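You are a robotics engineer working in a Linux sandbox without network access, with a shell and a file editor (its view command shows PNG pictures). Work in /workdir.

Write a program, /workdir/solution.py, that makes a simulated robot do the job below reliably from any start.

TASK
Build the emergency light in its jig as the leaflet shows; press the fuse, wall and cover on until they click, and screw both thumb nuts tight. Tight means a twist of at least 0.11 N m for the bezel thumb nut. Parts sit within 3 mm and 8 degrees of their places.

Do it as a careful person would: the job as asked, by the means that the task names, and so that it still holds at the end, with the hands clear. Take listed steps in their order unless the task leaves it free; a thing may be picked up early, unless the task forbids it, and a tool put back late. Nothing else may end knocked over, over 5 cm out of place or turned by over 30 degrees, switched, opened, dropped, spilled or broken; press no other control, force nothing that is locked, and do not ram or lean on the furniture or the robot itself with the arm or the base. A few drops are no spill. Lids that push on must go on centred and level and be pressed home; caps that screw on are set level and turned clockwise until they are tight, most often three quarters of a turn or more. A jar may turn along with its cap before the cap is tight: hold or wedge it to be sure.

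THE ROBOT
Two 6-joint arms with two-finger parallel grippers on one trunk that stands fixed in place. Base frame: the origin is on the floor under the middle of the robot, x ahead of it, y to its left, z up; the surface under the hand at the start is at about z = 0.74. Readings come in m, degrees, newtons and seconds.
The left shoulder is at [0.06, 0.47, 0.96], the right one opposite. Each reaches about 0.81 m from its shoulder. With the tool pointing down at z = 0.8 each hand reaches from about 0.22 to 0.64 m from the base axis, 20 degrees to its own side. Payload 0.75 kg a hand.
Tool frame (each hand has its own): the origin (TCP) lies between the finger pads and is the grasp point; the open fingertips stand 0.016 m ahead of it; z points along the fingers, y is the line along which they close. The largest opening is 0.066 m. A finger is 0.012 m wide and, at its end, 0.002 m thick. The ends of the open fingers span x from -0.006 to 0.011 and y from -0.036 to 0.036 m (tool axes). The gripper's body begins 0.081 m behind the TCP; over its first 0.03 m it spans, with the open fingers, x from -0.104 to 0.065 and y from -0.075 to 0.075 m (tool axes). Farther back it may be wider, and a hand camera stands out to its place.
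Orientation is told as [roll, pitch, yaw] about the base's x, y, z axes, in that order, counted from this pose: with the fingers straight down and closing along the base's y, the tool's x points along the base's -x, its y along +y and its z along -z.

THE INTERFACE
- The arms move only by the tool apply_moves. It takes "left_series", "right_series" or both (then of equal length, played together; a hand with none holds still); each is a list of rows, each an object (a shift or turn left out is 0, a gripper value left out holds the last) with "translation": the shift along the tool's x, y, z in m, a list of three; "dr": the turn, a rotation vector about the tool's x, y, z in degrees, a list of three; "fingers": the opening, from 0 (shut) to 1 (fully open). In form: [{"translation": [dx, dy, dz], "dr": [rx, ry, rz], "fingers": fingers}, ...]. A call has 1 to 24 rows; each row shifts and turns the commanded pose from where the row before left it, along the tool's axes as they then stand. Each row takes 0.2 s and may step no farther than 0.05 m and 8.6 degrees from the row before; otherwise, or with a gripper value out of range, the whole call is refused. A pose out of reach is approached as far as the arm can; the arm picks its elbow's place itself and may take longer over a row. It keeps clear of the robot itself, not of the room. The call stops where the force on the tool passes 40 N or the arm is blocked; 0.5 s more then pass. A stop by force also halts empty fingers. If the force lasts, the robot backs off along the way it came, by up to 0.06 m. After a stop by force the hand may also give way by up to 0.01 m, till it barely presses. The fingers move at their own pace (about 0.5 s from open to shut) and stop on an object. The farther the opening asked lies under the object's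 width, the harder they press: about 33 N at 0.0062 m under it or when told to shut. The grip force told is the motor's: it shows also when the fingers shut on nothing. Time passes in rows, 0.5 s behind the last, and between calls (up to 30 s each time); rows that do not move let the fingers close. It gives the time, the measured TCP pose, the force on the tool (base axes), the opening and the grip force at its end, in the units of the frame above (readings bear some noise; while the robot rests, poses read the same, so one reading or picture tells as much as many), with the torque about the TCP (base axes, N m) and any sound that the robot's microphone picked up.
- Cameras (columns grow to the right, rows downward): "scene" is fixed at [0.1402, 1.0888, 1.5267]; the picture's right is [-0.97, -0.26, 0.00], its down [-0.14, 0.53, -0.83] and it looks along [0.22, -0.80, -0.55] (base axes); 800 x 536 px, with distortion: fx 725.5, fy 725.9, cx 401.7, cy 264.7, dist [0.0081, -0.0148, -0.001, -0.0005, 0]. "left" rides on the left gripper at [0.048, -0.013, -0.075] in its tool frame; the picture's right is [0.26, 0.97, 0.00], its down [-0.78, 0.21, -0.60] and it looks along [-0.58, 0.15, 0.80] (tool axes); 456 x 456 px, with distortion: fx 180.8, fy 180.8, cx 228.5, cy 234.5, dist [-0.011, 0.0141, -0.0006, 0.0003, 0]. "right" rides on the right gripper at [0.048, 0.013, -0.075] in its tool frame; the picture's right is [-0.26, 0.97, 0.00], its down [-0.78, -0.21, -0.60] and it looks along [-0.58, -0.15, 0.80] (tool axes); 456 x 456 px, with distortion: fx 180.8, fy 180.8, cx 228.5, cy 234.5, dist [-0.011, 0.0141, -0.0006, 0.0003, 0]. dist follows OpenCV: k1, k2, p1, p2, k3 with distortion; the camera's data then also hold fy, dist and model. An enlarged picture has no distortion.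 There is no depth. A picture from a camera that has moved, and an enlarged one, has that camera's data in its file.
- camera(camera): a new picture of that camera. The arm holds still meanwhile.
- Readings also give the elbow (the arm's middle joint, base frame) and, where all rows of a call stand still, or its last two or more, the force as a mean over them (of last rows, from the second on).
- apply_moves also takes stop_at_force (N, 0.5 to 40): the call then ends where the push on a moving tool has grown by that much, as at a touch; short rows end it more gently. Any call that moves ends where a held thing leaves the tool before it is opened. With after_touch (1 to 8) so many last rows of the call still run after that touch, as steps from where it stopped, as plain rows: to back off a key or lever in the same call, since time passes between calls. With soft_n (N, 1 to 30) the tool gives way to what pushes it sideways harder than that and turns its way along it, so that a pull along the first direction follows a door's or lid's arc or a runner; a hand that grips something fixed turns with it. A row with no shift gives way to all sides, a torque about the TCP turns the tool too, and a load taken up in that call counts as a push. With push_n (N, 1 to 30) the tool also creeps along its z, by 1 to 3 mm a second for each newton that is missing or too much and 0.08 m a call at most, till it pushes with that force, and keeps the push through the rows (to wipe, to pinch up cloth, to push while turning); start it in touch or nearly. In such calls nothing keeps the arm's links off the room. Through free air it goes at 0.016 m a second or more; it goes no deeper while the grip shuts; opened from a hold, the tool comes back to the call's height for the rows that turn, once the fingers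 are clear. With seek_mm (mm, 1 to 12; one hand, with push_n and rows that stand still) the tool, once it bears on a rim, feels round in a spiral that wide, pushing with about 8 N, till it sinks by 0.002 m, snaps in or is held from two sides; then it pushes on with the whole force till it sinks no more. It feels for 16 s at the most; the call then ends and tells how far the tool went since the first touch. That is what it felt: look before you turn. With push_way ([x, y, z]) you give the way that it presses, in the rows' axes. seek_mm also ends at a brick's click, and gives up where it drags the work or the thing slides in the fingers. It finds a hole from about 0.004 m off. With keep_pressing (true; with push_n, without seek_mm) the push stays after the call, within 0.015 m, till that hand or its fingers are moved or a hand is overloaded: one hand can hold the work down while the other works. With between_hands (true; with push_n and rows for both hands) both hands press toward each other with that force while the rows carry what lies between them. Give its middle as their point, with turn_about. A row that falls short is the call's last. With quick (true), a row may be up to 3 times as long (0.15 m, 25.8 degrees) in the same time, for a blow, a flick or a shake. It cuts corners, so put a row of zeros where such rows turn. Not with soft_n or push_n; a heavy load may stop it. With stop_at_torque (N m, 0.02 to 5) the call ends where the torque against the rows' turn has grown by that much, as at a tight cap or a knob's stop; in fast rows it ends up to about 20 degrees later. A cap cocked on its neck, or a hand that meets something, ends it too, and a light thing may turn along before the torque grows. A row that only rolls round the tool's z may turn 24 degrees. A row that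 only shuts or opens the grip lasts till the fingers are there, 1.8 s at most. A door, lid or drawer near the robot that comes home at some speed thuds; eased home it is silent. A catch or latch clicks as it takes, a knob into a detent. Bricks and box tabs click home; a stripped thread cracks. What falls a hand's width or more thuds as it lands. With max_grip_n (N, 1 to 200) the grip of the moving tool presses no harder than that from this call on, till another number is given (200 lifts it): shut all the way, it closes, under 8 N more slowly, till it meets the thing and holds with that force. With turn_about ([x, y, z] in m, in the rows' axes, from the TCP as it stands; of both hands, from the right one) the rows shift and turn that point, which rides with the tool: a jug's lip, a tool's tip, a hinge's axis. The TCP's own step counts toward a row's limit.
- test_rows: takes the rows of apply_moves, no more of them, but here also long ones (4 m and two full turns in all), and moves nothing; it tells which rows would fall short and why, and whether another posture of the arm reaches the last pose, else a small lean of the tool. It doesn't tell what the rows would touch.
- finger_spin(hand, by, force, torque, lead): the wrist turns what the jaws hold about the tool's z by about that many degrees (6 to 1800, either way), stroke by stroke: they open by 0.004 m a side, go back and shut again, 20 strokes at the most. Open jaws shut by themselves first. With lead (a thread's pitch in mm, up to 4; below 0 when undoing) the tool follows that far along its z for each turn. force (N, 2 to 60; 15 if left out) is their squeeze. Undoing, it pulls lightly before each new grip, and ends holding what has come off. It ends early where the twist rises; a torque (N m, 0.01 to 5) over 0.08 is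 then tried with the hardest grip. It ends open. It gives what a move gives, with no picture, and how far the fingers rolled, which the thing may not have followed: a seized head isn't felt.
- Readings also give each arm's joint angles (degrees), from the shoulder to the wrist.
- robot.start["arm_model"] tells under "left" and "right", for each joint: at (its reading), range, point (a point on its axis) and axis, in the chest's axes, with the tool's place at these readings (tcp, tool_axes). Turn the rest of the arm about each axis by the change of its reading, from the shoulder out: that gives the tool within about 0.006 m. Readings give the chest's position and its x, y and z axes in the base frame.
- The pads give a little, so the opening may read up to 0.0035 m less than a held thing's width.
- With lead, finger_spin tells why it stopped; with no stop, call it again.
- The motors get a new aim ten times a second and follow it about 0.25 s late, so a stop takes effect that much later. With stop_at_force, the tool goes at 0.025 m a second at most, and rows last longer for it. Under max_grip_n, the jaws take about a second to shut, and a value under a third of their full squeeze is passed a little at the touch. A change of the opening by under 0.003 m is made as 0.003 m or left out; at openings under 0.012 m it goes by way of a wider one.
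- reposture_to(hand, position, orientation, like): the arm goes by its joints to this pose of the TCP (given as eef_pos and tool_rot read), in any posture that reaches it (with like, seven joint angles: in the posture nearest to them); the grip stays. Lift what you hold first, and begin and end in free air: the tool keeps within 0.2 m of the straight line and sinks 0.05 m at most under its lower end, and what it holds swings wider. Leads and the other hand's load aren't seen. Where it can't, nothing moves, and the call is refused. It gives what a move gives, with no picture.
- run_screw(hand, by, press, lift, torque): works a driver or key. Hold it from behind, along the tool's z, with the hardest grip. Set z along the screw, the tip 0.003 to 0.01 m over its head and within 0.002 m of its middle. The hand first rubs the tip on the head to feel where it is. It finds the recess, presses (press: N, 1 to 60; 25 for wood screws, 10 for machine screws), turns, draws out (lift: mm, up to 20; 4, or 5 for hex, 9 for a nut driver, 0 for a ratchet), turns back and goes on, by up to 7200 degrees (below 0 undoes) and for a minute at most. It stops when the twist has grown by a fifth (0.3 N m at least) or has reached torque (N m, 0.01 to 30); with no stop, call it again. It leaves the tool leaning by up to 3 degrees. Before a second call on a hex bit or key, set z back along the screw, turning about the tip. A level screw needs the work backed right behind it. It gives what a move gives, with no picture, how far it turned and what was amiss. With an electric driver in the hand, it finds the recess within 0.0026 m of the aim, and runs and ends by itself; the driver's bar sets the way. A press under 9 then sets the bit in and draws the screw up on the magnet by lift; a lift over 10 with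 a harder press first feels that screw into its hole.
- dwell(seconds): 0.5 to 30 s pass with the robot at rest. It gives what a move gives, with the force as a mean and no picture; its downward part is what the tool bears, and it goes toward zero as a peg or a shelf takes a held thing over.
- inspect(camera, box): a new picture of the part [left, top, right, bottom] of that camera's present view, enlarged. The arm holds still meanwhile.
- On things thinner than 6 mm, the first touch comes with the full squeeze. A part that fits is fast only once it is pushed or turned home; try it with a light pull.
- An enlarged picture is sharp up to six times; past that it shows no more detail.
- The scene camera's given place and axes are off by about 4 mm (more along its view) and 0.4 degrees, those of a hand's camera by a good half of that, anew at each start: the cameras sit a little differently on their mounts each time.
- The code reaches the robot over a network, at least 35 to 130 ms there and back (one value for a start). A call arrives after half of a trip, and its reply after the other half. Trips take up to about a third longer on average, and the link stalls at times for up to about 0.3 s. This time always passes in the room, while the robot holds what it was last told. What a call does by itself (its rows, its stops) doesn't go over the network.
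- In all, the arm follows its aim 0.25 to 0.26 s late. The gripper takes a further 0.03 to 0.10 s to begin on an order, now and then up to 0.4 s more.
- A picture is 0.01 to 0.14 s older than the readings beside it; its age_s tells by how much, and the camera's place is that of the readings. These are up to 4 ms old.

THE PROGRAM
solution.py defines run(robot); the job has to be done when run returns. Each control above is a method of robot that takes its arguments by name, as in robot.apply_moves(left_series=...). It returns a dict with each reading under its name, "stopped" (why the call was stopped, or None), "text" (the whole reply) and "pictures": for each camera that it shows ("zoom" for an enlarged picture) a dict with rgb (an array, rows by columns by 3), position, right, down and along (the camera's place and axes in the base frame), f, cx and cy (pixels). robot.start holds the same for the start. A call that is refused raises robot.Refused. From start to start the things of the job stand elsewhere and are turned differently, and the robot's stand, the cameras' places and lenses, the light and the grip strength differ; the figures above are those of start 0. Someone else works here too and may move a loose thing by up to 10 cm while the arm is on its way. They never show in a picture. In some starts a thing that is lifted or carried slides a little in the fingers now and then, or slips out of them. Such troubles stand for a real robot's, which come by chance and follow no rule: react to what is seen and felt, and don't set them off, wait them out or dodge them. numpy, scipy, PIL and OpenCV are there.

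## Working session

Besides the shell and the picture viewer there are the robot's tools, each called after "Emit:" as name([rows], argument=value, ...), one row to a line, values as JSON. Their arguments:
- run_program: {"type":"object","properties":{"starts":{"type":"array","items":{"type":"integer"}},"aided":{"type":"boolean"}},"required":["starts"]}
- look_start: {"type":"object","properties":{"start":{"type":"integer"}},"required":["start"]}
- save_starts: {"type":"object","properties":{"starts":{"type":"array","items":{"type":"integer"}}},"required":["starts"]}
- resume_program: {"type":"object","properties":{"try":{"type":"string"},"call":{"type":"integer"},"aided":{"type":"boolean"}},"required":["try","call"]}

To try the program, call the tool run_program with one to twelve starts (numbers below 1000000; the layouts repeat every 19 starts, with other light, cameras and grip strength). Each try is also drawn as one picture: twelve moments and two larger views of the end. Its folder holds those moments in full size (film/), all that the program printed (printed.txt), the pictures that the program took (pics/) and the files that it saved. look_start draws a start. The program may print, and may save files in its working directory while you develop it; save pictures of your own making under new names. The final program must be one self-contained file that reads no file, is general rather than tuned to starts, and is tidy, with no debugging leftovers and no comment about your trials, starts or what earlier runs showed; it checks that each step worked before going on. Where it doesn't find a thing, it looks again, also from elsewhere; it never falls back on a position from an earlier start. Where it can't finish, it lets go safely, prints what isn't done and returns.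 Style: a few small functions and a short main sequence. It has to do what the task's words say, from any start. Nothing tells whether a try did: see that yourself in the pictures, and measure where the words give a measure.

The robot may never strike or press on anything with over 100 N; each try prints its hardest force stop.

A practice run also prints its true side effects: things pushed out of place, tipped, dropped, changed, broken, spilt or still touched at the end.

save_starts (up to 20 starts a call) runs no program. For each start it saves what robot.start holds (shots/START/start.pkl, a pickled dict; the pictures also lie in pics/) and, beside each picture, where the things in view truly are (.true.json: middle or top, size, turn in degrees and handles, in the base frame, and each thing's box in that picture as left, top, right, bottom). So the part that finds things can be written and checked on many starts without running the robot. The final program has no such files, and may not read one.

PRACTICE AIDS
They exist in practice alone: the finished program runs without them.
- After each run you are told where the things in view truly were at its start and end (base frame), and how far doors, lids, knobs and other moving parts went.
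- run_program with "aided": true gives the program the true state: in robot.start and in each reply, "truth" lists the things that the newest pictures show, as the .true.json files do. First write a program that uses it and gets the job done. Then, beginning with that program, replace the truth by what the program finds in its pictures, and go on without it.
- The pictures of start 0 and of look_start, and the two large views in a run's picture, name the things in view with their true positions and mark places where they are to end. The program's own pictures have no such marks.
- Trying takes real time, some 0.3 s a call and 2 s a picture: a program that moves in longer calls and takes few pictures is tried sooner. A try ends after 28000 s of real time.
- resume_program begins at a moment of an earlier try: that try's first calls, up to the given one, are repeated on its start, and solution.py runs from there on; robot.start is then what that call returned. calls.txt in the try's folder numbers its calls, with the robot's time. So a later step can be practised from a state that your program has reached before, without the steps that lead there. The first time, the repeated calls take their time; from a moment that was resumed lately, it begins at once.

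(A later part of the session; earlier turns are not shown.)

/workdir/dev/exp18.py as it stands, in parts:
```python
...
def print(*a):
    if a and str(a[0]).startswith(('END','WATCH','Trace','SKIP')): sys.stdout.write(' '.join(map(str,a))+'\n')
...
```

Emit:
run_program(starts=[88,89,90,91,92,93,94,99,102,103,104,105], aided=false)

```text
start 88: the program ran to its end; ended at 1382 s after 792 calls; force stops 0; side effects: none; picture: runs/050_start88/film.png
truly, at the start (base frame, m): light chassis middle [0.296, 0.3, 0.759], turned -90.0 degrees; heat sink middle [0.334, 0.141, 0.754], turned 150.0 degrees; lamp lens middle [0.28, -0.036, 0.746], turned -102.0 degrees; reflector cup middle [0.44, 0.186, 0.756], turned -90.0 degrees; led module middle [0.542, 0.2, 0.752], turned -63.0 degrees; reflector cup middle [0.44, 0.122, 0.756], turned -90.0 degrees; led module middle [0.645, 0.266, 0.748], turned -178.0 degrees; lens bezel middle [0.513, -0.274, 0.75], turned -87.0 degrees; red battery contact middle [0.354, -0.2, 0.763], turned -87.0 degrees; black battery contact middle [0.286, -0.203, 0.763], turned -87.0 degrees; changeover relay middle [0.296, -0.26, 0.762], turned -87.0 degrees; charger board middle [0.36, -0.257, 0.757], turned -87.0 degrees; capacitor middle [0.299, -0.317, 0.757], turned -87.0 degrees; switch panel middle [0.437, -0.216, 0.761], turned -87.0 degrees; socket panel middle [0.438, -0.288, 0.761], turned -87.0 degrees; housing wall middle [0.404, 0.3, 0.772], turned -90.0 degrees
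truly, at the end (base frame, m): light chassis middle [0.424, -0.03, 0.767], turned -90.0 degrees; heat sink middle [0.424, -0.03, 0.836], turned 90.0 degrees; lamp lens middle [0.424, -0.03, 0.87], turned -90.0 degrees; reflector cup middle [0.424, -0.01, 0.854], turned -122.0 degrees; led module middle [0.424, -0.05, 0.85], turned -92.0 degrees; reflector cup middle [0.424, -0.05, 0.854], turned -134.0 degrees; led module middle [0.424, -0.01, 0.85], turned 137.0 degrees; lens bezel middle [0.424, -0.031, 0.875], turned -90.0 degrees; red battery contact middle [0.444, -0.007, 0.777], turned -91.0 degrees; black battery contact middle [0.404, -0.007, 0.777], turned 90.0 degrees; switch panel middle [0.393, -0.058, 0.797], turned -90.0 degrees; socket panel middle [0.424, -0.094, 0.797], turned 0.0 degrees; housing wall middle [0.424, -0.03, 0.786], turned -90.0 degrees; lamp cover middle [0.424, -0.03, 0.851], turned -90.0 degrees; bezel thumb nut middle [0.424, -0.086, 0.891], turned -120.0 degrees; bezel thumb nut middle [0.424, 0.026, 0.891], turned -134.0 degrees
The light is built.

start 89: the program ran to its end; ended at 1549 s after 889 calls; force stops 0; side effects: none; picture: runs/050_start89/film.png
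truly, at the start (base frame, m): light chassis middle [0.346, 0.25, 0.759], turned -90.0 degrees; heat sink middle [0.336, 0.104, 0.754], turned -90.0 degrees; lamp lens middle [0.412, 0.104, 0.75], turned -90.0 degrees; reflector cup middle [0.49, 0.136, 0.756], turned -90.0 degrees; led module middle [0.637, 0.193, 0.748], turned -87.0 degrees; reflector cup middle [0.333, -0.048, 0.752], turned -91.0 degrees; led module middle [0.578, 0.152, 0.752], turned -107.0 degrees; lens bezel middle [0.545, -0.341, 0.75], turned -96.0 degrees; red battery contact middle [0.401, -0.243, 0.763], turned -96.0 degrees; black battery contact middle [0.333, -0.235, 0.763], turned -96.0 degrees; changeover relay middle [0.333, -0.292, 0.762], turned -96.0 degrees; charger board middle [0.397, -0.3, 0.757], turned -96.0 degrees; capacitor middle [0.327, -0.349, 0.757], turned -96.0 degrees; switch panel middle [0.48, -0.272, 0.761], turned -96.0 degrees; socket panel middle [0.469, -0.343, 0.761], turned -96.0 degrees; housing wall middle [0.454, 0.25, 0.772], turned -90.0 degrees
truly, at the end (base frame, m): light chassis middle [0.474, -0.08, 0.767], turned -90.0 degrees; heat sink middle [0.474, -0.08, 0.836], turned -90.0 degrees; lamp lens middle [0.474, -0.08, 0.87], turned -90.0 degrees; reflector cup middle [0.474, -0.1, 0.854], turned -103.0 degrees; led module middle [0.474, -0.1, 0.85], turned -116.0 degrees; reflector cup middle [0.474, -0.06, 0.854], turned -93.0 degrees; led module middle [0.474, -0.059, 0.85], turned -136.0 degrees; lens bezel middle [0.474, -0.08, 0.875], turned -91.0 degrees; red battery contact middle [0.494, -0.057, 0.777], turned -90.0 degrees; switch panel middle [0.443, -0.108, 0.797], turned -90.0 degrees; socket panel middle [0.474, -0.144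, 0.797], turned 0.0 degrees; housing wall middle [0.474, -0.08, 0.786], turned -90.0 degrees; lamp cover middle [0.474, -0.08, 0.851], turned -90.0 degrees; bezel thumb nut middle [0.474, -0.136, 0.891], turned -123.0 degrees; bezel thumb nut middle [0.474, -0.024, 0.891], turned -153.0 degrees; electrical parts tray middle [0.433, -0.331, 0.746], turned -96.0 degrees
The light is built.

start 90: the program ran to its end; ended at 1354 s after 822 calls; force stops 0; side effects: none; picture: runs/050_start90/film.png
truly, at the start (base frame, m): light chassis middle [0.296, 0.35, 0.759], turned -90.0 degrees; heat sink middle [0.294, 0.069, 0.75], turned 125.0 degrees; lamp lens middle [0.331, 0.206, 0.75], turned -16.0 degrees; reflector cup middle [0.44, 0.236, 0.756], turned -90.0 degrees; led module middle [0.49, 0.24, 0.752], turned -76.0 degrees; reflector cup middle [0.531, 0.051, 0.752], turned 54.0 degrees; led module middle [0.501, 0.185, 0.752], turned 77.0 degrees; lens bezel middle [0.501, -0.228, 0.75], turned -89.0 degrees; red battery contact middle [0.345, -0.147, 0.763], turned -89.0 degrees; black battery contact middle [0.277, -0.148, 0.763], turned -89.0 degrees; changeover relay middle [0.284, -0.205, 0.762], turned -89.0 degrees; charger board middle [0.348, -0.204, 0.757], turned -89.0 degrees; capacitor middle [0.285, -0.262, 0.757], turned -89.0 degrees; switch panel middle [0.428, -0.166, 0.761], turned -89.0 degrees; socket panel middle [0.425, -0.238, 0.761], turned -89.0 degrees; housing wall middle [0.404, 0.35, 0.772], turned -90.0 degrees
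truly, at the end (base frame, m): light chassis middle [0.424, 0.02, 0.767], turned -90.0 degrees; heat sink middle [0.424, 0.02, 0.836], turned 89.0 degrees; lamp lens middle [0.424, 0.02, 0.87], turned -91.0 degrees; reflector cup middle [0.424, 0.04, 0.854], turned -118.0 degrees; led module middle [0.424, 0.041, 0.85], turned -118.0 degrees; reflector cup middle [0.423, 0.0, 0.854], turned 40.0 degrees; led module middle [0.424, 0.0, 0.85], turned 62.0 degrees; lens bezel middle [0.424, 0.02, 0.875], turned -91.0 degrees; switch panel middle [0.393, -0.008, 0.797], turned -90.0 degrees; housing wall middle [0.424, 0.02, 0.786], turned -90.0 degrees; lamp cover middle [0.424, 0.02, 0.851], turned -91.0 degrees; bezel thumb nut middle [0.423, -0.036, 0.891], turned -143.0 degrees; bezel thumb nut middle [0.425, 0.076, 0.891], turned -119.0 degrees; housing parts tray middle [0.404, 0.288, 0.746], turned -90.0 degrees; electrical parts tray middle [0.388, -0.232, 0.746], turned -89.0 degrees; yellow patch lead middle [0.32, 0.708, 0.742]
The light is built.

start 91: the program ran to its end; ended at 1619 s after 1033 calls; force stops 0; side effects: none; picture: runs/050_start91/film.png
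truly, at the start (base frame, m): light chassis middle [0.396, 0.2, 0.759], turned -90.0 degrees; heat sink middle [0.448, 0.054, 0.754], turned 46.0 degrees; lamp lens middle [0.399, -0.059, 0.746], turned 177.0 degrees; reflector cup middle [0.54, 0.086, 0.756], turned -90.0 degrees; led module middle [0.622, 0.072, 0.752], turned 25.0 degrees; reflector cup middle [0.63, -0.149, 0.752], turned -74.0 degrees; led module middle [0.6, 0.01, 0.752], turned -122.0 degrees; lens bezel middle [0.605, -0.371, 0.75], turned -85.0 degrees; red battery contact middle [0.444, -0.302, 0.763], turned -85.0 degrees; black battery contact middle [0.377, -0.308, 0.763], turned -85.0 degrees; changeover relay middle [0.388, -0.364, 0.762], turned -85.0 degrees; charger board middle [0.452, -0.359, 0.757], turned -85.0 degrees; capacitor middle [0.393, -0.421, 0.757], turned -85.0 degrees; switch panel middle [0.528, -0.315, 0.761], turned -85.0 degrees; socket panel middle [0.531, -0.387, 0.761], turned -85.0 degrees; housing wall middle [0.504, 0.2, 0.772], turned -90.0 degrees
truly, at the end (base frame, m): light chassis middle [0.524, -0.13, 0.767], turned -90.0 degrees; heat sink middle [0.524, -0.13, 0.836], turned 89.0 degrees; lamp lens middle [0.525, -0.129, 0.87], turned -90.0 degrees; reflector cup middle [0.524, -0.15, 0.854], turned -63.0 degrees; led module middle [0.524, -0.109, 0.85], turned -5.0 degrees; reflector cup middle [0.524, -0.109, 0.854], turned -40.0 degrees; led module middle [0.524, -0.15, 0.85], turned -125.0 degrees; lens bezel middle [0.524, -0.13, 0.875], turned -91.0 degrees; switch panel middle [0.493, -0.158, 0.797], turned -90.0 degrees; socket panel middle [0.524, -0.195, 0.797], turned 0.0 degrees; housing wall middle [0.524, -0.13, 0.786],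 turned -90.0 degrees; lamp cover middle [0.524, -0.13, 0.851], turned -90.0 degrees; bezel thumb nut middle [0.524, -0.186, 0.891], turned -122.0 degrees; bezel thumb nut middle [0.524, -0.074, 0.891], turned -118.0 degrees; yellow patch lead middle [0.42, 0.558, 0.742]; electrical parts tray middle [0.488, -0.382, 0.746], turned -85.0 degrees
The light is built.

start 92: the program ran to its end; ended at 1417 s after 854 calls; force stops 0; side effects: none; picture: runs/050_start92/film.png
truly, at the start (base frame, m): light chassis middle [0.296, 0.2, 0.759], turned -90.0 degrees; heat sink middle [0.286, 0.054, 0.754], turned -90.0 degrees; lamp lens middle [0.548, -0.085, 0.746], turned -53.0 degrees; reflector cup middle [0.44, 0.086, 0.756], turned -90.0 degrees; led module middle [0.518, 0.009, 0.752], turned 17.0 degrees; reflector cup middle [0.303, -0.066, 0.752], turned -18.0 degrees; led module middle [0.59, 0.182, 0.748], turned -19.0 degrees; lens bezel middle [0.652, -0.443, 0.746], turned -88.0 degrees; red battery contact middle [0.347, -0.302, 0.763], turned -91.0 degrees; black battery contact middle [0.279, -0.301, 0.763], turned -91.0 degrees; changeover relay middle [0.285, -0.358, 0.762], turned -91.0 degrees; charger board middle [0.349, -0.359, 0.757], turned -91.0 degrees; capacitor middle [0.285, -0.415, 0.757], turned -91.0 degrees; switch panel middle [0.429, -0.322, 0.761], turned -91.0 degrees; socket panel middle [0.426, -0.394, 0.761], turned -91.0 degrees; housing wall middle [0.404, 0.2, 0.772], turned -90.0 degrees
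truly, at the end (base frame, m): light chassis middle [0.424, -0.13, 0.767], turned -90.0 degrees; heat sink middle [0.424, -0.13, 0.836], turned -91.0 degrees; lamp lens middle [0.424, -0.13, 0.87], turned -91.0 degrees; reflector cup middle [0.424, -0.151, 0.854], turned -73.0 degrees; led module middle [0.424, -0.11, 0.85], turned -53.0 degrees; reflector cup middle [0.424, -0.11, 0.854], turned -34.0 degrees; led module middle [0.424, -0.15, 0.85], turned -45.0 degrees; lens bezel middle [0.424, -0.13, 0.875], turned -90.0 degrees; switch panel middle [0.393, -0.158, 0.797], turned -90.0 degrees; socket panel middle [0.424, -0.194, 0.797], turned 0.0 degrees; housing wall middle [0.424, -0.13, 0.786], turned -90.0 degrees; lamp cover middle [0.424, -0.13, 0.851], turned -90.0 degrees; bezel thumb nut middle [0.424, -0.186, 0.891], turned -104.0 degrees; bezel thumb nut middle [0.424, -0.074, 0.891], turned -89.0 degrees; electrical parts tray middle [0.381, -0.388, 0.746], turned -90.0 degrees; yellow patch lead middle [0.32, 0.558, 0.742]
The light is built.

start 93: the program ran to its end; ended at 1440 s after 855 calls; force stops 0; side effects: none; picture: runs/050_start93/film.png
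truly, at the start (base frame, m): light chassis middle [0.331, 0.366, 0.759], turned -94.0 degrees; heat sink middle [0.334, 0.045, 0.75], turned 13.0 degrees; lamp lens middle [0.387, 0.216, 0.75], turned -94.0 degrees; reflector cup middle [0.467, 0.243, 0.756], turned -94.0 degrees; led module middle [0.535, 0.231, 0.752], turned -127.0 degrees; reflector cup middle [0.484, 0.17, 0.756], turned -7.0 degrees; led module middle [0.698, 0.258, 0.748], turned -35.0 degrees; lens bezel middle [0.545, -0.241, 0.75], turned -92.0 degrees; red battery contact middle [0.394, -0.153, 0.763], turned -92.0 degrees; black battery contact middle [0.326, -0.151, 0.763], turned -92.0 degrees; changeover relay middle [0.33, -0.208, 0.762], turned -92.0 degrees; charger board middle [0.394, -0.21, 0.757], turned -92.0 degrees; capacitor middle [0.328, -0.265, 0.757], turned -92.0 degrees; switch panel middle [0.475, -0.176, 0.761], turned -92.0 degrees; socket panel middle [0.47, -0.248, 0.761], turned -92.0 degrees; housing wall middle [0.439, 0.359, 0.772], turned -94.0 degrees
truly, at the end (base frame, m): light chassis middle [0.474, 0.02, 0.767], turned -90.0 degrees; heat sink middle [0.474, 0.02, 0.836], turned -91.0 degrees; lamp lens middle [0.474, 0.021, 0.87], turned -91.0 degrees; reflector cup middle [0.474, 0.041, 0.854], turned -140.0 degrees; led module middle [0.474, 0.0, 0.85], turned -136.0 degrees; reflector cup middle [0.473, 0.0, 0.854], turned -68.0 degrees; led module middle [0.474, 0.041, 0.85], turned -97.0 degrees; lens bezel middle [0.473, 0.021, 0.875], turned -91.0 degrees; switch panel middle [0.443, -0.008, 0.797], turned -90.0 degrees; housing wall middle [0.474, 0.02, 0.786], turned -90.0 degrees; lamp cover middle [0.474, 0.02, 0.851], turned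 -91.0 degrees; bezel thumb nut middle [0.473, -0.036, 0.891], turned -120.0 degrees; bezel thumb nut middle [0.475, 0.076, 0.891], turned -178.0 degrees; housing parts tray middle [0.435, 0.297, 0.746], turned -94.0 degrees; electrical parts tray middle [0.432, -0.241, 0.746], turned -92.0 degrees; yellow patch lead middle [0.37, 0.708, 0.742]
The light is built.

start 94: the program ran to its end; ended at 1585 s after 945 calls; force stops 0; side effects: none; picture: runs/050_start94/film.png
truly, at the start (base frame, m): light chassis middle [0.346, 0.35, 0.759], turned -90.0 degrees; heat sink middle [0.357, 0.073, 0.75], turned 114.0 degrees; lamp lens middle [0.391, 0.184, 0.75], turned 21.0 degrees; reflector cup middle [0.49, 0.236, 0.756], turned -90.0 degrees; led module middle [0.594, 0.224, 0.752], turned -40.0 degrees; reflector cup middle [0.583, 0.026, 0.752], turned -148.0 degrees; led module middle [0.539, 0.247, 0.752], turned -115.0 degrees; lens bezel middle [0.544, -0.194, 0.75], turned 92.0 degrees; red battery contact middle [0.395, -0.149, 0.763], turned -93.0 degrees; black battery contact middle [0.328, -0.146, 0.763], turned -93.0 degrees; changeover relay middle [0.331, -0.203, 0.762], turned -93.0 degrees; charger board middle [0.395, -0.206, 0.757], turned -93.0 degrees; capacitor middle [0.328, -0.26, 0.757], turned -93.0 degrees; switch panel middle [0.476, -0.174, 0.761], turned -93.0 degrees; socket panel middle [0.47, -0.245, 0.761], turned -93.0 degrees; housing wall middle [0.454, 0.35, 0.772], turned -90.0 degrees
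truly, at the end (base frame, m): light chassis middle [0.474, 0.021, 0.767], turned -90.0 degrees; heat sink middle [0.474, 0.021, 0.836], turned 91.0 degrees; lamp lens middle [0.475, 0.022, 0.87], turned -90.0 degrees; reflector cup middle [0.474, 0.041, 0.854], turned -135.0 degrees; led module middle [0.474, 0.001, 0.85], turned -60.0 degrees; reflector cup middle [0.474, 0.001, 0.854], turned -147.0 degrees; led module middle [0.474, 0.041, 0.85], turned 154.0 degrees; lens bezel middle [0.474, 0.021, 0.875], turned 91.0 degrees; switch panel middle [0.443, -0.008, 0.797], turned -90.0 degrees; socket panel middle [0.474, -0.044, 0.797], turned 0.0 degrees; housing wall middle [0.474, 0.021, 0.786], turned -90.0 degrees; lamp cover middle [0.474, 0.021, 0.851], turned -89.0 degrees; bezel thumb nut middle [0.474, -0.035, 0.891], turned -149.0 degrees; bezel thumb nut middle [0.473, 0.077, 0.891], turned 166.0 degrees; housing parts tray middle [0.454, 0.288, 0.746], turned -90.0 degrees; electrical parts tray middle [0.428, -0.24, 0.746], turned -93.0 degrees
the left led does not sit in its place
the left arm stopped: stopped in row 7 (left hand): the held thing left the tool; the commanded pose is now the measured one
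the lens has slipped out of the fingers
The light is built.

start 99: the program ran to its end; ended at 1365 s after 841 calls; force stops 0; side effects: none; picture: runs/050_start99/film.png
truly, at the start (base frame, m): light chassis middle [0.296, 0.3, 0.759], turned -90.0 degrees; heat sink middle [0.286, 0.154, 0.754], turned -90.0 degrees; lamp lens middle [0.543, 0.023, 0.746], turned 157.0 degrees; reflector cup middle [0.44, 0.186, 0.756], turned -90.0 degrees; led module middle [0.666, 0.273, 0.748], turned 88.0 degrees; reflector cup middle [0.378, 0.119, 0.756], turned 46.0 degrees; led module middle [0.619, 0.271, 0.748], turned -87.0 degrees; lens bezel middle [0.493, -0.271, 0.75], turned -89.0 degrees; red battery contact middle [0.337, -0.192, 0.763], turned -89.0 degrees; black battery contact middle [0.269, -0.194, 0.763], turned -89.0 degrees; changeover relay middle [0.277, -0.251, 0.762], turned -89.0 degrees; charger board middle [0.341, -0.249, 0.757], turned -89.0 degrees; capacitor middle [0.278, -0.308, 0.757], turned -89.0 degrees; switch panel middle [0.419, -0.21, 0.761], turned -89.0 degrees; socket panel middle [0.418, -0.282, 0.761], turned -89.0 degrees; housing wall middle [0.404, 0.3, 0.772], turned -90.0 degrees
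truly, at the end (base frame, m): light chassis middle [0.424, -0.03, 0.767], turned -90.0 degrees; heat sink middle [0.424, -0.03, 0.836], turned -90.0 degrees; lamp lens middle [0.424, -0.029, 0.87], turned 90.0 degrees; reflector cup middle [0.424, -0.009, 0.854], turned -132.0 degrees; led module middle [0.425, -0.05, 0.85], turned 41.0 degrees; reflector cup middle [0.425, -0.05, 0.854], turned 46.0 degrees; led module middle [0.425, -0.009, 0.85], turned -139.0 degrees; lens bezel middle [0.424, -0.029, 0.875], turned -90.0 degrees; switch panel middle [0.393, -0.057, 0.797], turned -90.0 degrees; socket panel middle [0.424, -0.094, 0.797], turned -1.0 degrees; housing wall middle [0.424, -0.03, 0.786], turned -90.0 degrees; lamp cover middle [0.424, -0.03, 0.851], turned -90.0 degrees; bezel thumb nut middle [0.424, -0.086, 0.891], turned -120.0 degrees; bezel thumb nut middle [0.424, 0.026, 0.891], turned -45.0 degrees; electrical parts tray middle [0.377, -0.277, 0.746], turned -89.0 degrees; housing parts tray middle [0.404, 0.238, 0.746], turned -90.0 degrees
The light is built.

start 102: the program ran to its end; ended at 1621 s after 963 calls; force stops 0; side effects: none; picture: runs/050_start102/film.png
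truly, at the start (base frame, m): light chassis middle [0.346, 0.3, 0.759], turned -90.0 degrees; heat sink middle [0.383, 0.159, 0.754], turned 120.0 degrees; lamp lens middle [0.331, -0.019, 0.746], turned 66.0 degrees; reflector cup middle [0.49, 0.186, 0.756], turned -90.0 degrees; led module middle [0.638, 0.2, 0.748], turned 111.0 degrees; reflector cup middle [0.593, -0.042, 0.752], turned -124.0 degrees; led module middle [0.546, 0.115, 0.752], turned 22.0 degrees; lens bezel middle [0.54, -0.276, 0.75], turned -84.0 degrees; red battery contact middle [0.378, -0.21, 0.763], turned -84.0 degrees; black battery contact middle [0.31, -0.217, 0.763], turned -84.0 degrees; changeover relay middle [0.323, -0.273, 0.762], turned -84.0 degrees; charger board middle [0.386, -0.267, 0.757], turned -84.0 degrees; capacitor middle [0.328, -0.33, 0.757], turned -84.0 degrees; switch panel middle [0.462, -0.222, 0.761], turned -84.0 degrees; socket panel middle [0.466, -0.294, 0.761], turned -84.0 degrees; housing wall middle [0.454, 0.3, 0.772], turned -90.0 degrees
truly, at the end (base frame, m): light chassis middle [0.474, -0.03, 0.767], turned -90.0 degrees; heat sink middle [0.474, -0.03, 0.836], turned 90.0 degrees; lamp lens middle [0.474, -0.031, 0.87], turned 89.0 degrees; reflector cup middle [0.474, -0.051, 0.854], turned -107.0 degrees; led module middle [0.474, -0.051, 0.85], turned 92.0 degrees; reflector cup middle [0.474, -0.01, 0.854], turned -144.0 degrees; led module middle [0.474, -0.01, 0.85], turned -23.0 degrees; lens bezel middle [0.474, -0.031, 0.875], turned -91.0 degrees; switch panel middle [0.443, -0.058, 0.797], turned -90.0 degrees; socket panel middle [0.474, -0.095, 0.797], turned -1.0 degrees; housing wall middle [0.474, -0.03, 0.786],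 turned -90.0 degrees; lamp cover middle [0.474, -0.03, 0.851], turned -90.0 degrees; bezel thumb nut middle [0.474, -0.086, 0.891], turned -110.0 degrees; bezel thumb nut middle [0.474, 0.026, 0.891], turned -156.0 degrees; electrical parts tray middle [0.427, -0.291, 0.746], turned -84.0 degrees; housing parts tray middle [0.455, 0.237, 0.746], turned -90.0 degrees
The light is built.

start 103: the program ran to its end; ended at 1823 s after 1066 calls; force stops 0; side effects: none; picture: runs/050_start103/film.png
truly, at the start (base frame, m): light chassis middle [0.396, 0.35, 0.759], turned -90.0 degrees; heat sink middle [0.397, 0.08, 0.75], turned 16.0 degrees; lamp lens middle [0.391, 0.22, 0.75], turned -178.0 degrees; reflector cup middle [0.54, 0.236, 0.756], turned -90.0 degrees; led module middle [0.608, 0.213, 0.752], turned -105.0 degrees; reflector cup middle [0.646, 0.06, 0.752], turned 143.0 degrees; led module middle [0.684, 0.324, 0.748], turned -1.0 degrees; lens bezel middle [0.588, -0.225, 0.75], turned -84.0 degrees; red battery contact middle [0.426, -0.159, 0.763], turned -84.0 degrees; black battery contact middle [0.358, -0.166, 0.763], turned -84.0 degrees; changeover relay middle [0.371, -0.222, 0.762], turned -84.0 degrees; charger board middle [0.434, -0.216, 0.757], turned -84.0 degrees; capacitor middle [0.376, -0.279, 0.757], turned -84.0 degrees; switch panel middle [0.51, -0.171, 0.761], turned -84.0 degrees; socket panel middle [0.514, -0.243, 0.761], turned -84.0 degrees; housing wall middle [0.504, 0.35, 0.772], turned -90.0 degrees
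truly, at the end (base frame, m): light chassis middle [0.524, 0.02, 0.767], turned -90.0 degrees; heat sink middle [0.524, 0.02, 0.836], turned -90.0 degrees; lamp lens middle [0.525, 0.02, 0.87], turned 90.0 degrees; reflector cup middle [0.525, -0.001, 0.854], turned -118.0 degrees; led module middle [0.524, 0.04, 0.85], turned -156.0 degrees; reflector cup middle [0.525, 0.04, 0.854], turned 96.0 degrees; led module middle [0.525, 0.0, 0.85], turned -32.0 degrees; lens bezel middle [0.525, 0.019, 0.875], turned -90.0 degrees; switch panel middle [0.493, -0.008, 0.797], turned -90.0 degrees; socket panel middle [0.523, -0.044, 0.797], turned 0.0 degrees; housing wall middle [0.524, 0.02, 0.786], turned -90.0 degrees; lamp cover middle [0.524, 0.02, 0.851], turned -90.0 degrees; bezel thumb nut middle [0.524, -0.036, 0.891], turned -75.0 degrees; bezel thumb nut middle [0.524, 0.076, 0.891], turned 179.0 degrees; housing parts tray middle [0.504, 0.288, 0.746], turned -90.0 degrees; electrical parts tray middle [0.473, -0.24, 0.746], turned -84.0 degrees
the right led does not sit in its place
the right led does not go in
the lens is not where it was
The light is built.

start 104: the program ran to its end; ended at 1393 s after 871 calls; force stops 0; side effects: none; picture: runs/050_start104/film.png
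truly, at the start (base frame, m): light chassis middle [0.346, 0.3, 0.759], turned -90.0 degrees; heat sink middle [0.597, 0.019, 0.75], turned -26.0 degrees; lamp lens middle [0.412, 0.154, 0.75], turned -90.0 degrees; reflector cup middle [0.49, 0.186, 0.756], turned -90.0 degrees; led module middle [0.631, 0.119, 0.748], turned 164.0 degrees; reflector cup middle [0.352, 0.031, 0.752], turned -174.0 degrees; led module middle [0.643, 0.267, 0.748], turned 162.0 degrees; lens bezel middle [0.563, -0.353, 0.75], turned -70.0 degrees; red battery contact middle [0.4, -0.211, 0.763], turned -86.0 degrees; black battery contact middle [0.332, -0.216, 0.763], turned -86.0 degrees; changeover relay middle [0.343, -0.272, 0.762], turned -86.0 degrees; charger board middle [0.406, -0.268, 0.757], turned -86.0 degrees; capacitor middle [0.346, -0.329, 0.757], turned -86.0 degrees; switch panel middle [0.484, -0.226, 0.761], turned -86.0 degrees; socket panel middle [0.485, -0.298, 0.761], turned -86.0 degrees; housing wall middle [0.454, 0.3, 0.772], turned -90.0 degrees
truly, at the end (base frame, m): light chassis middle [0.474, -0.03, 0.767], turned -90.0 degrees; heat sink middle [0.474, -0.03, 0.836], turned -89.0 degrees; lamp lens middle [0.474, -0.03, 0.87], turned -89.0 degrees; reflector cup middle [0.473, -0.05, 0.854], turned -107.0 degrees; led module middle [0.474, -0.051, 0.85], turned 133.0 degrees; reflector cup middle [0.473, -0.01, 0.854], turned -175.0 degrees; led module middle [0.473, -0.01, 0.85], turned 102.0 degrees; lens bezel middle [0.474, -0.03, 0.875], turned 90.0 degrees; switch panel middle [0.443, -0.058, 0.797], turned -90.0 degrees; socket panel middle [0.473, -0.094, 0.797], turned 0.0 degrees; housing wall middle [0.474, -0.03, 0.786],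 turned -90.0 degrees; lamp cover middle [0.474, -0.03, 0.851], turned -90.0 degrees; bezel thumb nut middle [0.474, -0.086, 0.891], turned -105.0 degrees; electrical parts tray middle [0.446, -0.293, 0.746], turned -86.0 degrees; housing parts tray middle [0.453, 0.238, 0.746], turned -90.0 degrees; yellow patch lead middle [0.37, 0.658, 0.742]
The light is built.

start 105: the program ran to its end; ended at 1412 s after 873 calls; force stops 0; side effects: none; picture: runs/050_start105/film.png
truly, at the start (base frame, m): light chassis middle [0.296, 0.35, 0.759], turned -90.0 degrees; heat sink middle [0.303, 0.207, 0.754], turned -18.0 degrees; lamp lens middle [0.289, 0.094, 0.746], turned -108.0 degrees; reflector cup middle [0.44, 0.236, 0.756], turned -90.0 degrees; led module middle [0.584, 0.302, 0.748], turned -7.0 degrees; reflector cup middle [0.519, 0.025, 0.752], turned 177.0 degrees; led module middle [0.516, 0.172, 0.752], turned -90.0 degrees; lens bezel middle [0.509, -0.273, 0.75], turned 113.0 degrees; red battery contact middle [0.36, -0.144, 0.763], turned -91.0 degrees; black battery contact middle [0.292, -0.143, 0.763], turned -91.0 degrees; changeover relay middle [0.298, -0.2, 0.762], turned -91.0 degrees; charger board middle [0.362, -0.201, 0.757], turned -91.0 degrees; capacitor middle [0.297, -0.257, 0.757], turned -91.0 degrees; switch panel middle [0.442, -0.165, 0.761], turned -91.0 degrees; socket panel middle [0.438, -0.237, 0.761], turned -91.0 degrees; housing wall middle [0.404, 0.35, 0.772], turned -90.0 degrees
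truly, at the end (base frame, m): light chassis middle [0.424, 0.02, 0.767], turned -90.0 degrees; heat sink middle [0.424, 0.02, 0.836], turned -90.0 degrees; lamp lens middle [0.423, 0.021, 0.873], turned -90.0 degrees; reflector cup middle [0.423, 0.0, 0.854], turned -134.0 degrees; led module middle [0.423, 0.041, 0.85], turned -48.0 degrees; reflector cup middle [0.423, 0.041, 0.854], turned -168.0 degrees; led module middle [0.423, 0.0, 0.85], turned -104.0 degrees; lens bezel middle [0.424, 0.021, 0.875], turned 90.0 degrees; switch panel middle [0.393, -0.008, 0.797], turned -90.0 degrees; socket panel middle [0.424, -0.044, 0.797], turned 0.0 degrees; housing wall middle [0.424, 0.02, 0.786], turned -90.0 degrees; lamp cover middle [0.424, 0.02, 0.851], turned -90.0 degrees; bezel thumb nut middle [0.424, -0.036, 0.891], turned -120.0 degrees; bezel thumb nut middle [0.424, 0.076, 0.891], turned -56.0 degrees; housing parts tray middle [0.404, 0.288, 0.746], turned -90.0 degrees; electrical parts tray middle [0.398, -0.233, 0.746], turned -90.0 degrees
the fingers missed the sink
the left arm stopped: stopped in row 6 (left hand): the held thing left the tool; the commanded pose is now the measured one
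the lens has slipped out of the fingers
The light is built.
```

View /workdir/runs/050_start105/film.png

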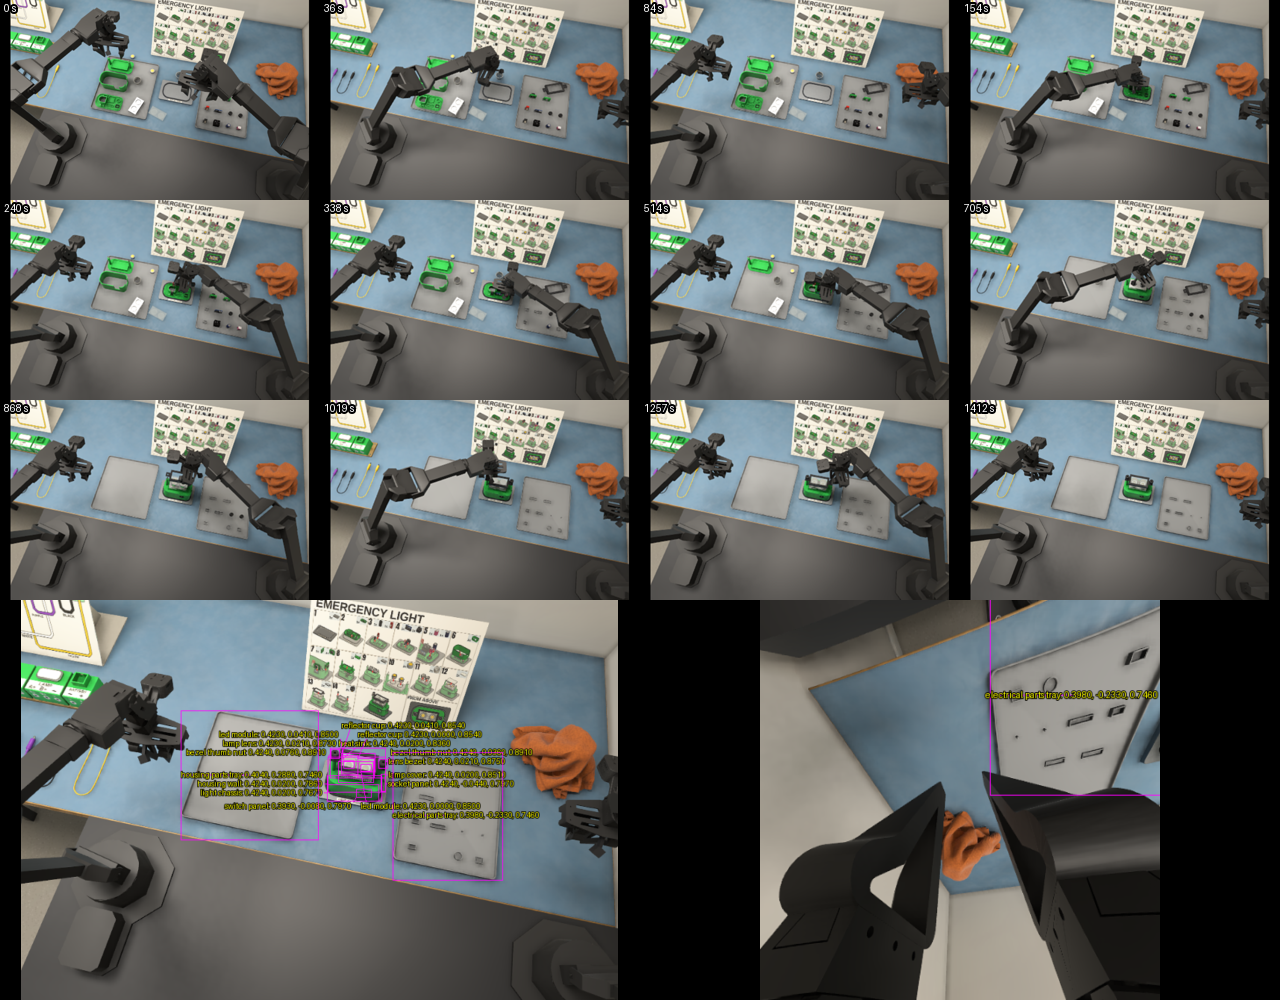

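```bash
cd /workdir; ls runs/050_start105; ls runs/050_start105/pics | wc -l; ls runs/050_start105/pics | head; grep -n -i "left the tool\|thud\|stopped" runs/050_start105/calls.txt | head; head -5 runs/050_start105/calls.txt | cut -c1-200
```

```text
calls.txt
film
film.png
pics
printed.txt
solution.py
434
000_left.json
000_left.png
000_right.json
000_right.png
000_scene.json
000_scene.png
006_zoom.json
006_zoom.png
008_zoom.json
008_zoom.png
1 0.8 s reposture_to
2 3.8 s apply_moves
3 4.6 s reposture_to
4 7.4 s apply_moves
5 7.4 s inspect
```

```bash
cd /workdir && awk '$2>735 && $2<880' runs/050_start105/calls.txt | awk '{printf "%s:%s:%s ", $1,$2,substr($4,1,3)}'; echo; cat > /tmp/mont.py <<'EOF'
import sys,glob,cv2,numpy as np
run,a,b=sys.argv[1],int(sys.argv[2]),int(sys.argv[3]); size=int(sys.argv[4]) if len(sys.argv)>4 else 260; cols=int(sys.argv[5]) if len(sys.argv)>5 else 6
fs=sorted((int(f.split('/')[-1].split('_')[0]),f) for f in glob.glob('/workdir/runs/%s/pics/*_zoom.png'%run))
ims=[]
for n,f in fs:
    if a<=n<=b:
        im=cv2.resize(cv2.imread(f),(size,size),interpolation=cv2.INTER_AREA); cv2.putText(im,str(n),(3,14),0,.5,(0,255,255)); ims.append(im)
while len(ims)%cols: ims.append(ims[0]*0)
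cv2.imwrite('/tmp/w/m.png',np.vstack([np.hstack(ims[i:i+cols]) for i in range(0,len(ims),cols)])); print(len(ims))
EOF
ls runs/050_start105/pics | grep png | tail -3
```

```text
501:736.1:app 502:737.7:app 503:738.9:app 504:738.9:ins 505:740.8:app 506:740.8:ins 507:742.5:app 508:746.3:app 509:750.1:app 510:751.3:app 511:752.3:app 512:753.9:app 513:754.0:ins 514:758.2:app 515:758.3:ins 516:760.0:app 517:760.1:ins 518:761.5:app 519:762.5:app 520:762.5:ins 521:763.6:app 522:765.9:app 523:768.1:app 524:769.3:app 525:769.4:ins 526:771.2:app 527:772.1:app 528:773.1:app 529:774.3:app 530:774.4:ins 531:778.8:app 532:782.6:app 533:783.8:app 534:784.8:app 535:786.4:app 536:786.5:ins 537:790.3:app 538:792.3:app 539:794.0:app 540:794.1:ins 541:795.9:app 542:795.9:ins 543:797.0:app 544:798.4:app 545:799.4:app 546:799.4:ins 547:801.0:app 548:803.2:app 549:804.4:app 550:806.2:app 551:807.0:app 552:807.9:rep 553:811.7:app 554:811.8:ins 555:811.8:ins 556:813.5:app 557:813.6:ins 558:813.7:ins 559:819.2:app 560:819.3:ins 561:821.0:app 562:821.0:ins 563:822.5:app 564:822.6:ins 565:824.1:app 566:826.5:app 567:828.5:app 568:828.6:ins 569:830.4:app 570:831.4:app 571:832.3:app 572:833.7:app 573:833.8:ins 574:835.4:app 575:839.2:app 576:841.4:app 577:842.6:app 578:843.6:app 579:845.2:app 580:845.3:ins 581:850.2:app 582:854.6:app 583:854.6:ins 584:856.2:app 585:856.3:ins 586:857.4:app 587:858.4:app 588:859.8:app 589:859.8:ins 590:861.4:app 591:863.8:app 592:866.5:app 593:867.7:app 594:867.8:ins 595:869.9:app 596:869.9:ins 597:874.3:app 598:878.1:app 599:879.3:app 
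911_zoom.png
920_zoom.png
930_zoom.png
```

```bash
cd /workdir && ls runs/050_start105/pics | grep png | awk -F_ '$1>560 && $1<640 {printf "%s ", $1}'; python /tmp/mont.py 050_start105 555 625 250 6
```

```text
562 564 566 569 574 579 586 590 592 596 604 605 607 608 610 612 614 619 624 631 634 636 24
```

View /tmp/w/m.png

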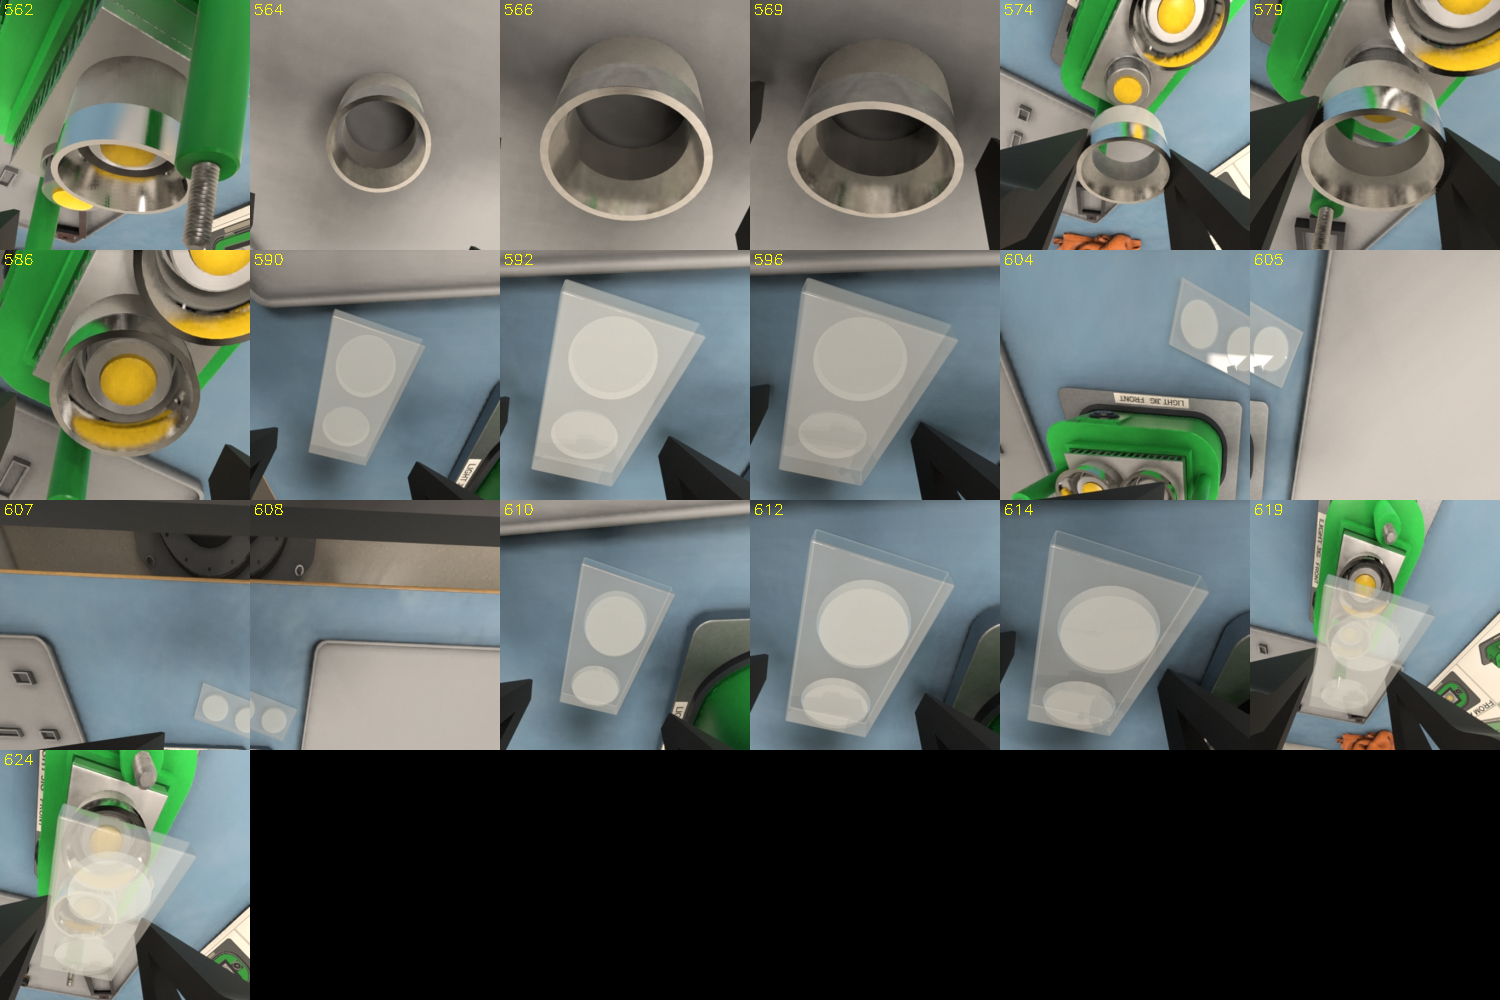

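```bash
cd /workdir && grep -l "slipped\|left the tool" runs/*/printed.txt runs/*/log.txt 2>/dev/null | sed 's/runs\///' | tr '\n' ' '; echo; for f in $(grep -l "left the tool" runs/*/log.txt); do echo "== $f"; grep -B6 -A8 -m1 "left the tool" $f | grep -v "settle\|fit#\|CHECKP" | sed 's/array(//g; s/  */ /g' | cut -c1-230; done | head -120; grep -c "" runs/050_start94/calls.txt
```

```text
043_start42/printed.txt 043_start46/printed.txt 043_start54/printed.txt 047_start59/printed.txt 050_start105/printed.txt 050_start94/printed.txt 034_start24/log.txt 043_start42/log.txt 043_start46/log.txt 043_start54/log.txt 047_start59/log.txt 
== runs/034_start24/log.txt
[849 1370] down 35.8 [-1.16 -2.2 1.41 -0.23 0.22 -0.22]
[854 1380] stroke 0 twist 0.08 left 2.6 miss [-0.14 -0.2 -0.23] (0.0, 36.0)
[856 1385] TEXT apply_moves ['stopped in row 16 (left hand): the held thing left the tool; the commanded pose is now the measured one'] None
[856 1385] MISHAP the left arm stopped: stopped in row 16 (left hand): the held thing left the tool; the commanded pose is now the measured one
[859 1389] STROKES left nut left cost 3.4 lean 20 119.99999999999997
[867 1400] down 35.8 [ 2.01 -2.36 4.89 -0.52 -0.57 -0.06]
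== runs/043_start42/log.txt
[575 892] down 56.7 [-1.76 -0.78 -0.18 -0.34 -0.02 0.25]
[578 895] gripped lens gap 42.8 width 43.7 slip [ 0.7 0.47 0.01 -0.2 0.39 0.49] 33.0
[579 897] TEXT apply_moves ['stopped in row 5 (right hand): the held thing left the tool; the commanded pose is now the measured one'] None
[579 897] MISHAP the right arm stopped: stopped in row 5 (right hand): the held thing left the tool; the commanded pose is now the measured one
[580 898] DROPPED lens [317.86 -48.6 851.68]
[589 907] locate lens [(0.74, 0.38, 309.0, -50.0, 740.0), (0.33, 0.14, 294.0, -87.0, 742.0), (0.17, 0.12, 252.0, -185.0, 742.0)]
== runs/043_start46/log.txt
[463 733] gripped sink gap 43.1 width 44 slip [-0.92 0.25 -0.02 -0.09 0.05 -0.56] 31.6
[464 735] TEXT apply_moves ['stopped in row 4 (left hand): the held thing left the tool; the commanded pose is now the measured one'] None
[464 735] MISHAP the left arm stopped: stopped in row 4 (left hand): the held thing left the tool; the commanded pose is now the measured one
[464 735] DROPPED sink [398.32 80.89 838.55]
== runs/043_start54/log.txt
[112 165] gripped chassis gap 35.6 width 36 slip [ 0.19 1.82 -1.13 -0.25 0.05 0.56] 33.2
[113 168] TEXT apply_moves ['stopped in row 5 (left hand): the held thing left the tool; the commanded pose is now the measured one'] None
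[113 168] MISHAP the left arm stopped: stopped in row 5 (left hand): the held thing left the tool; the commanded pose is now the measured one
[113 168] DROPPED chassis [289.08 201.08 818.28]
== runs/047_start59/log.txt
[386 624] gripped sink gap 43.2 width 44 slip [-0.9 0.36 -1.14 -0.41 0.21 0.07] 32.7
[387 626] TEXT apply_moves ['stopped in row 5 (left hand): the held thing left the tool; the commanded pose is now the measured one'] None
[387 626] MISHAP the left arm stopped: stopped in row 5 (left hand): the held thing left the tool; the commanded pose is now the measured one
[387 626] DROPPED sink [284.5 155.04 840.61]
945
```

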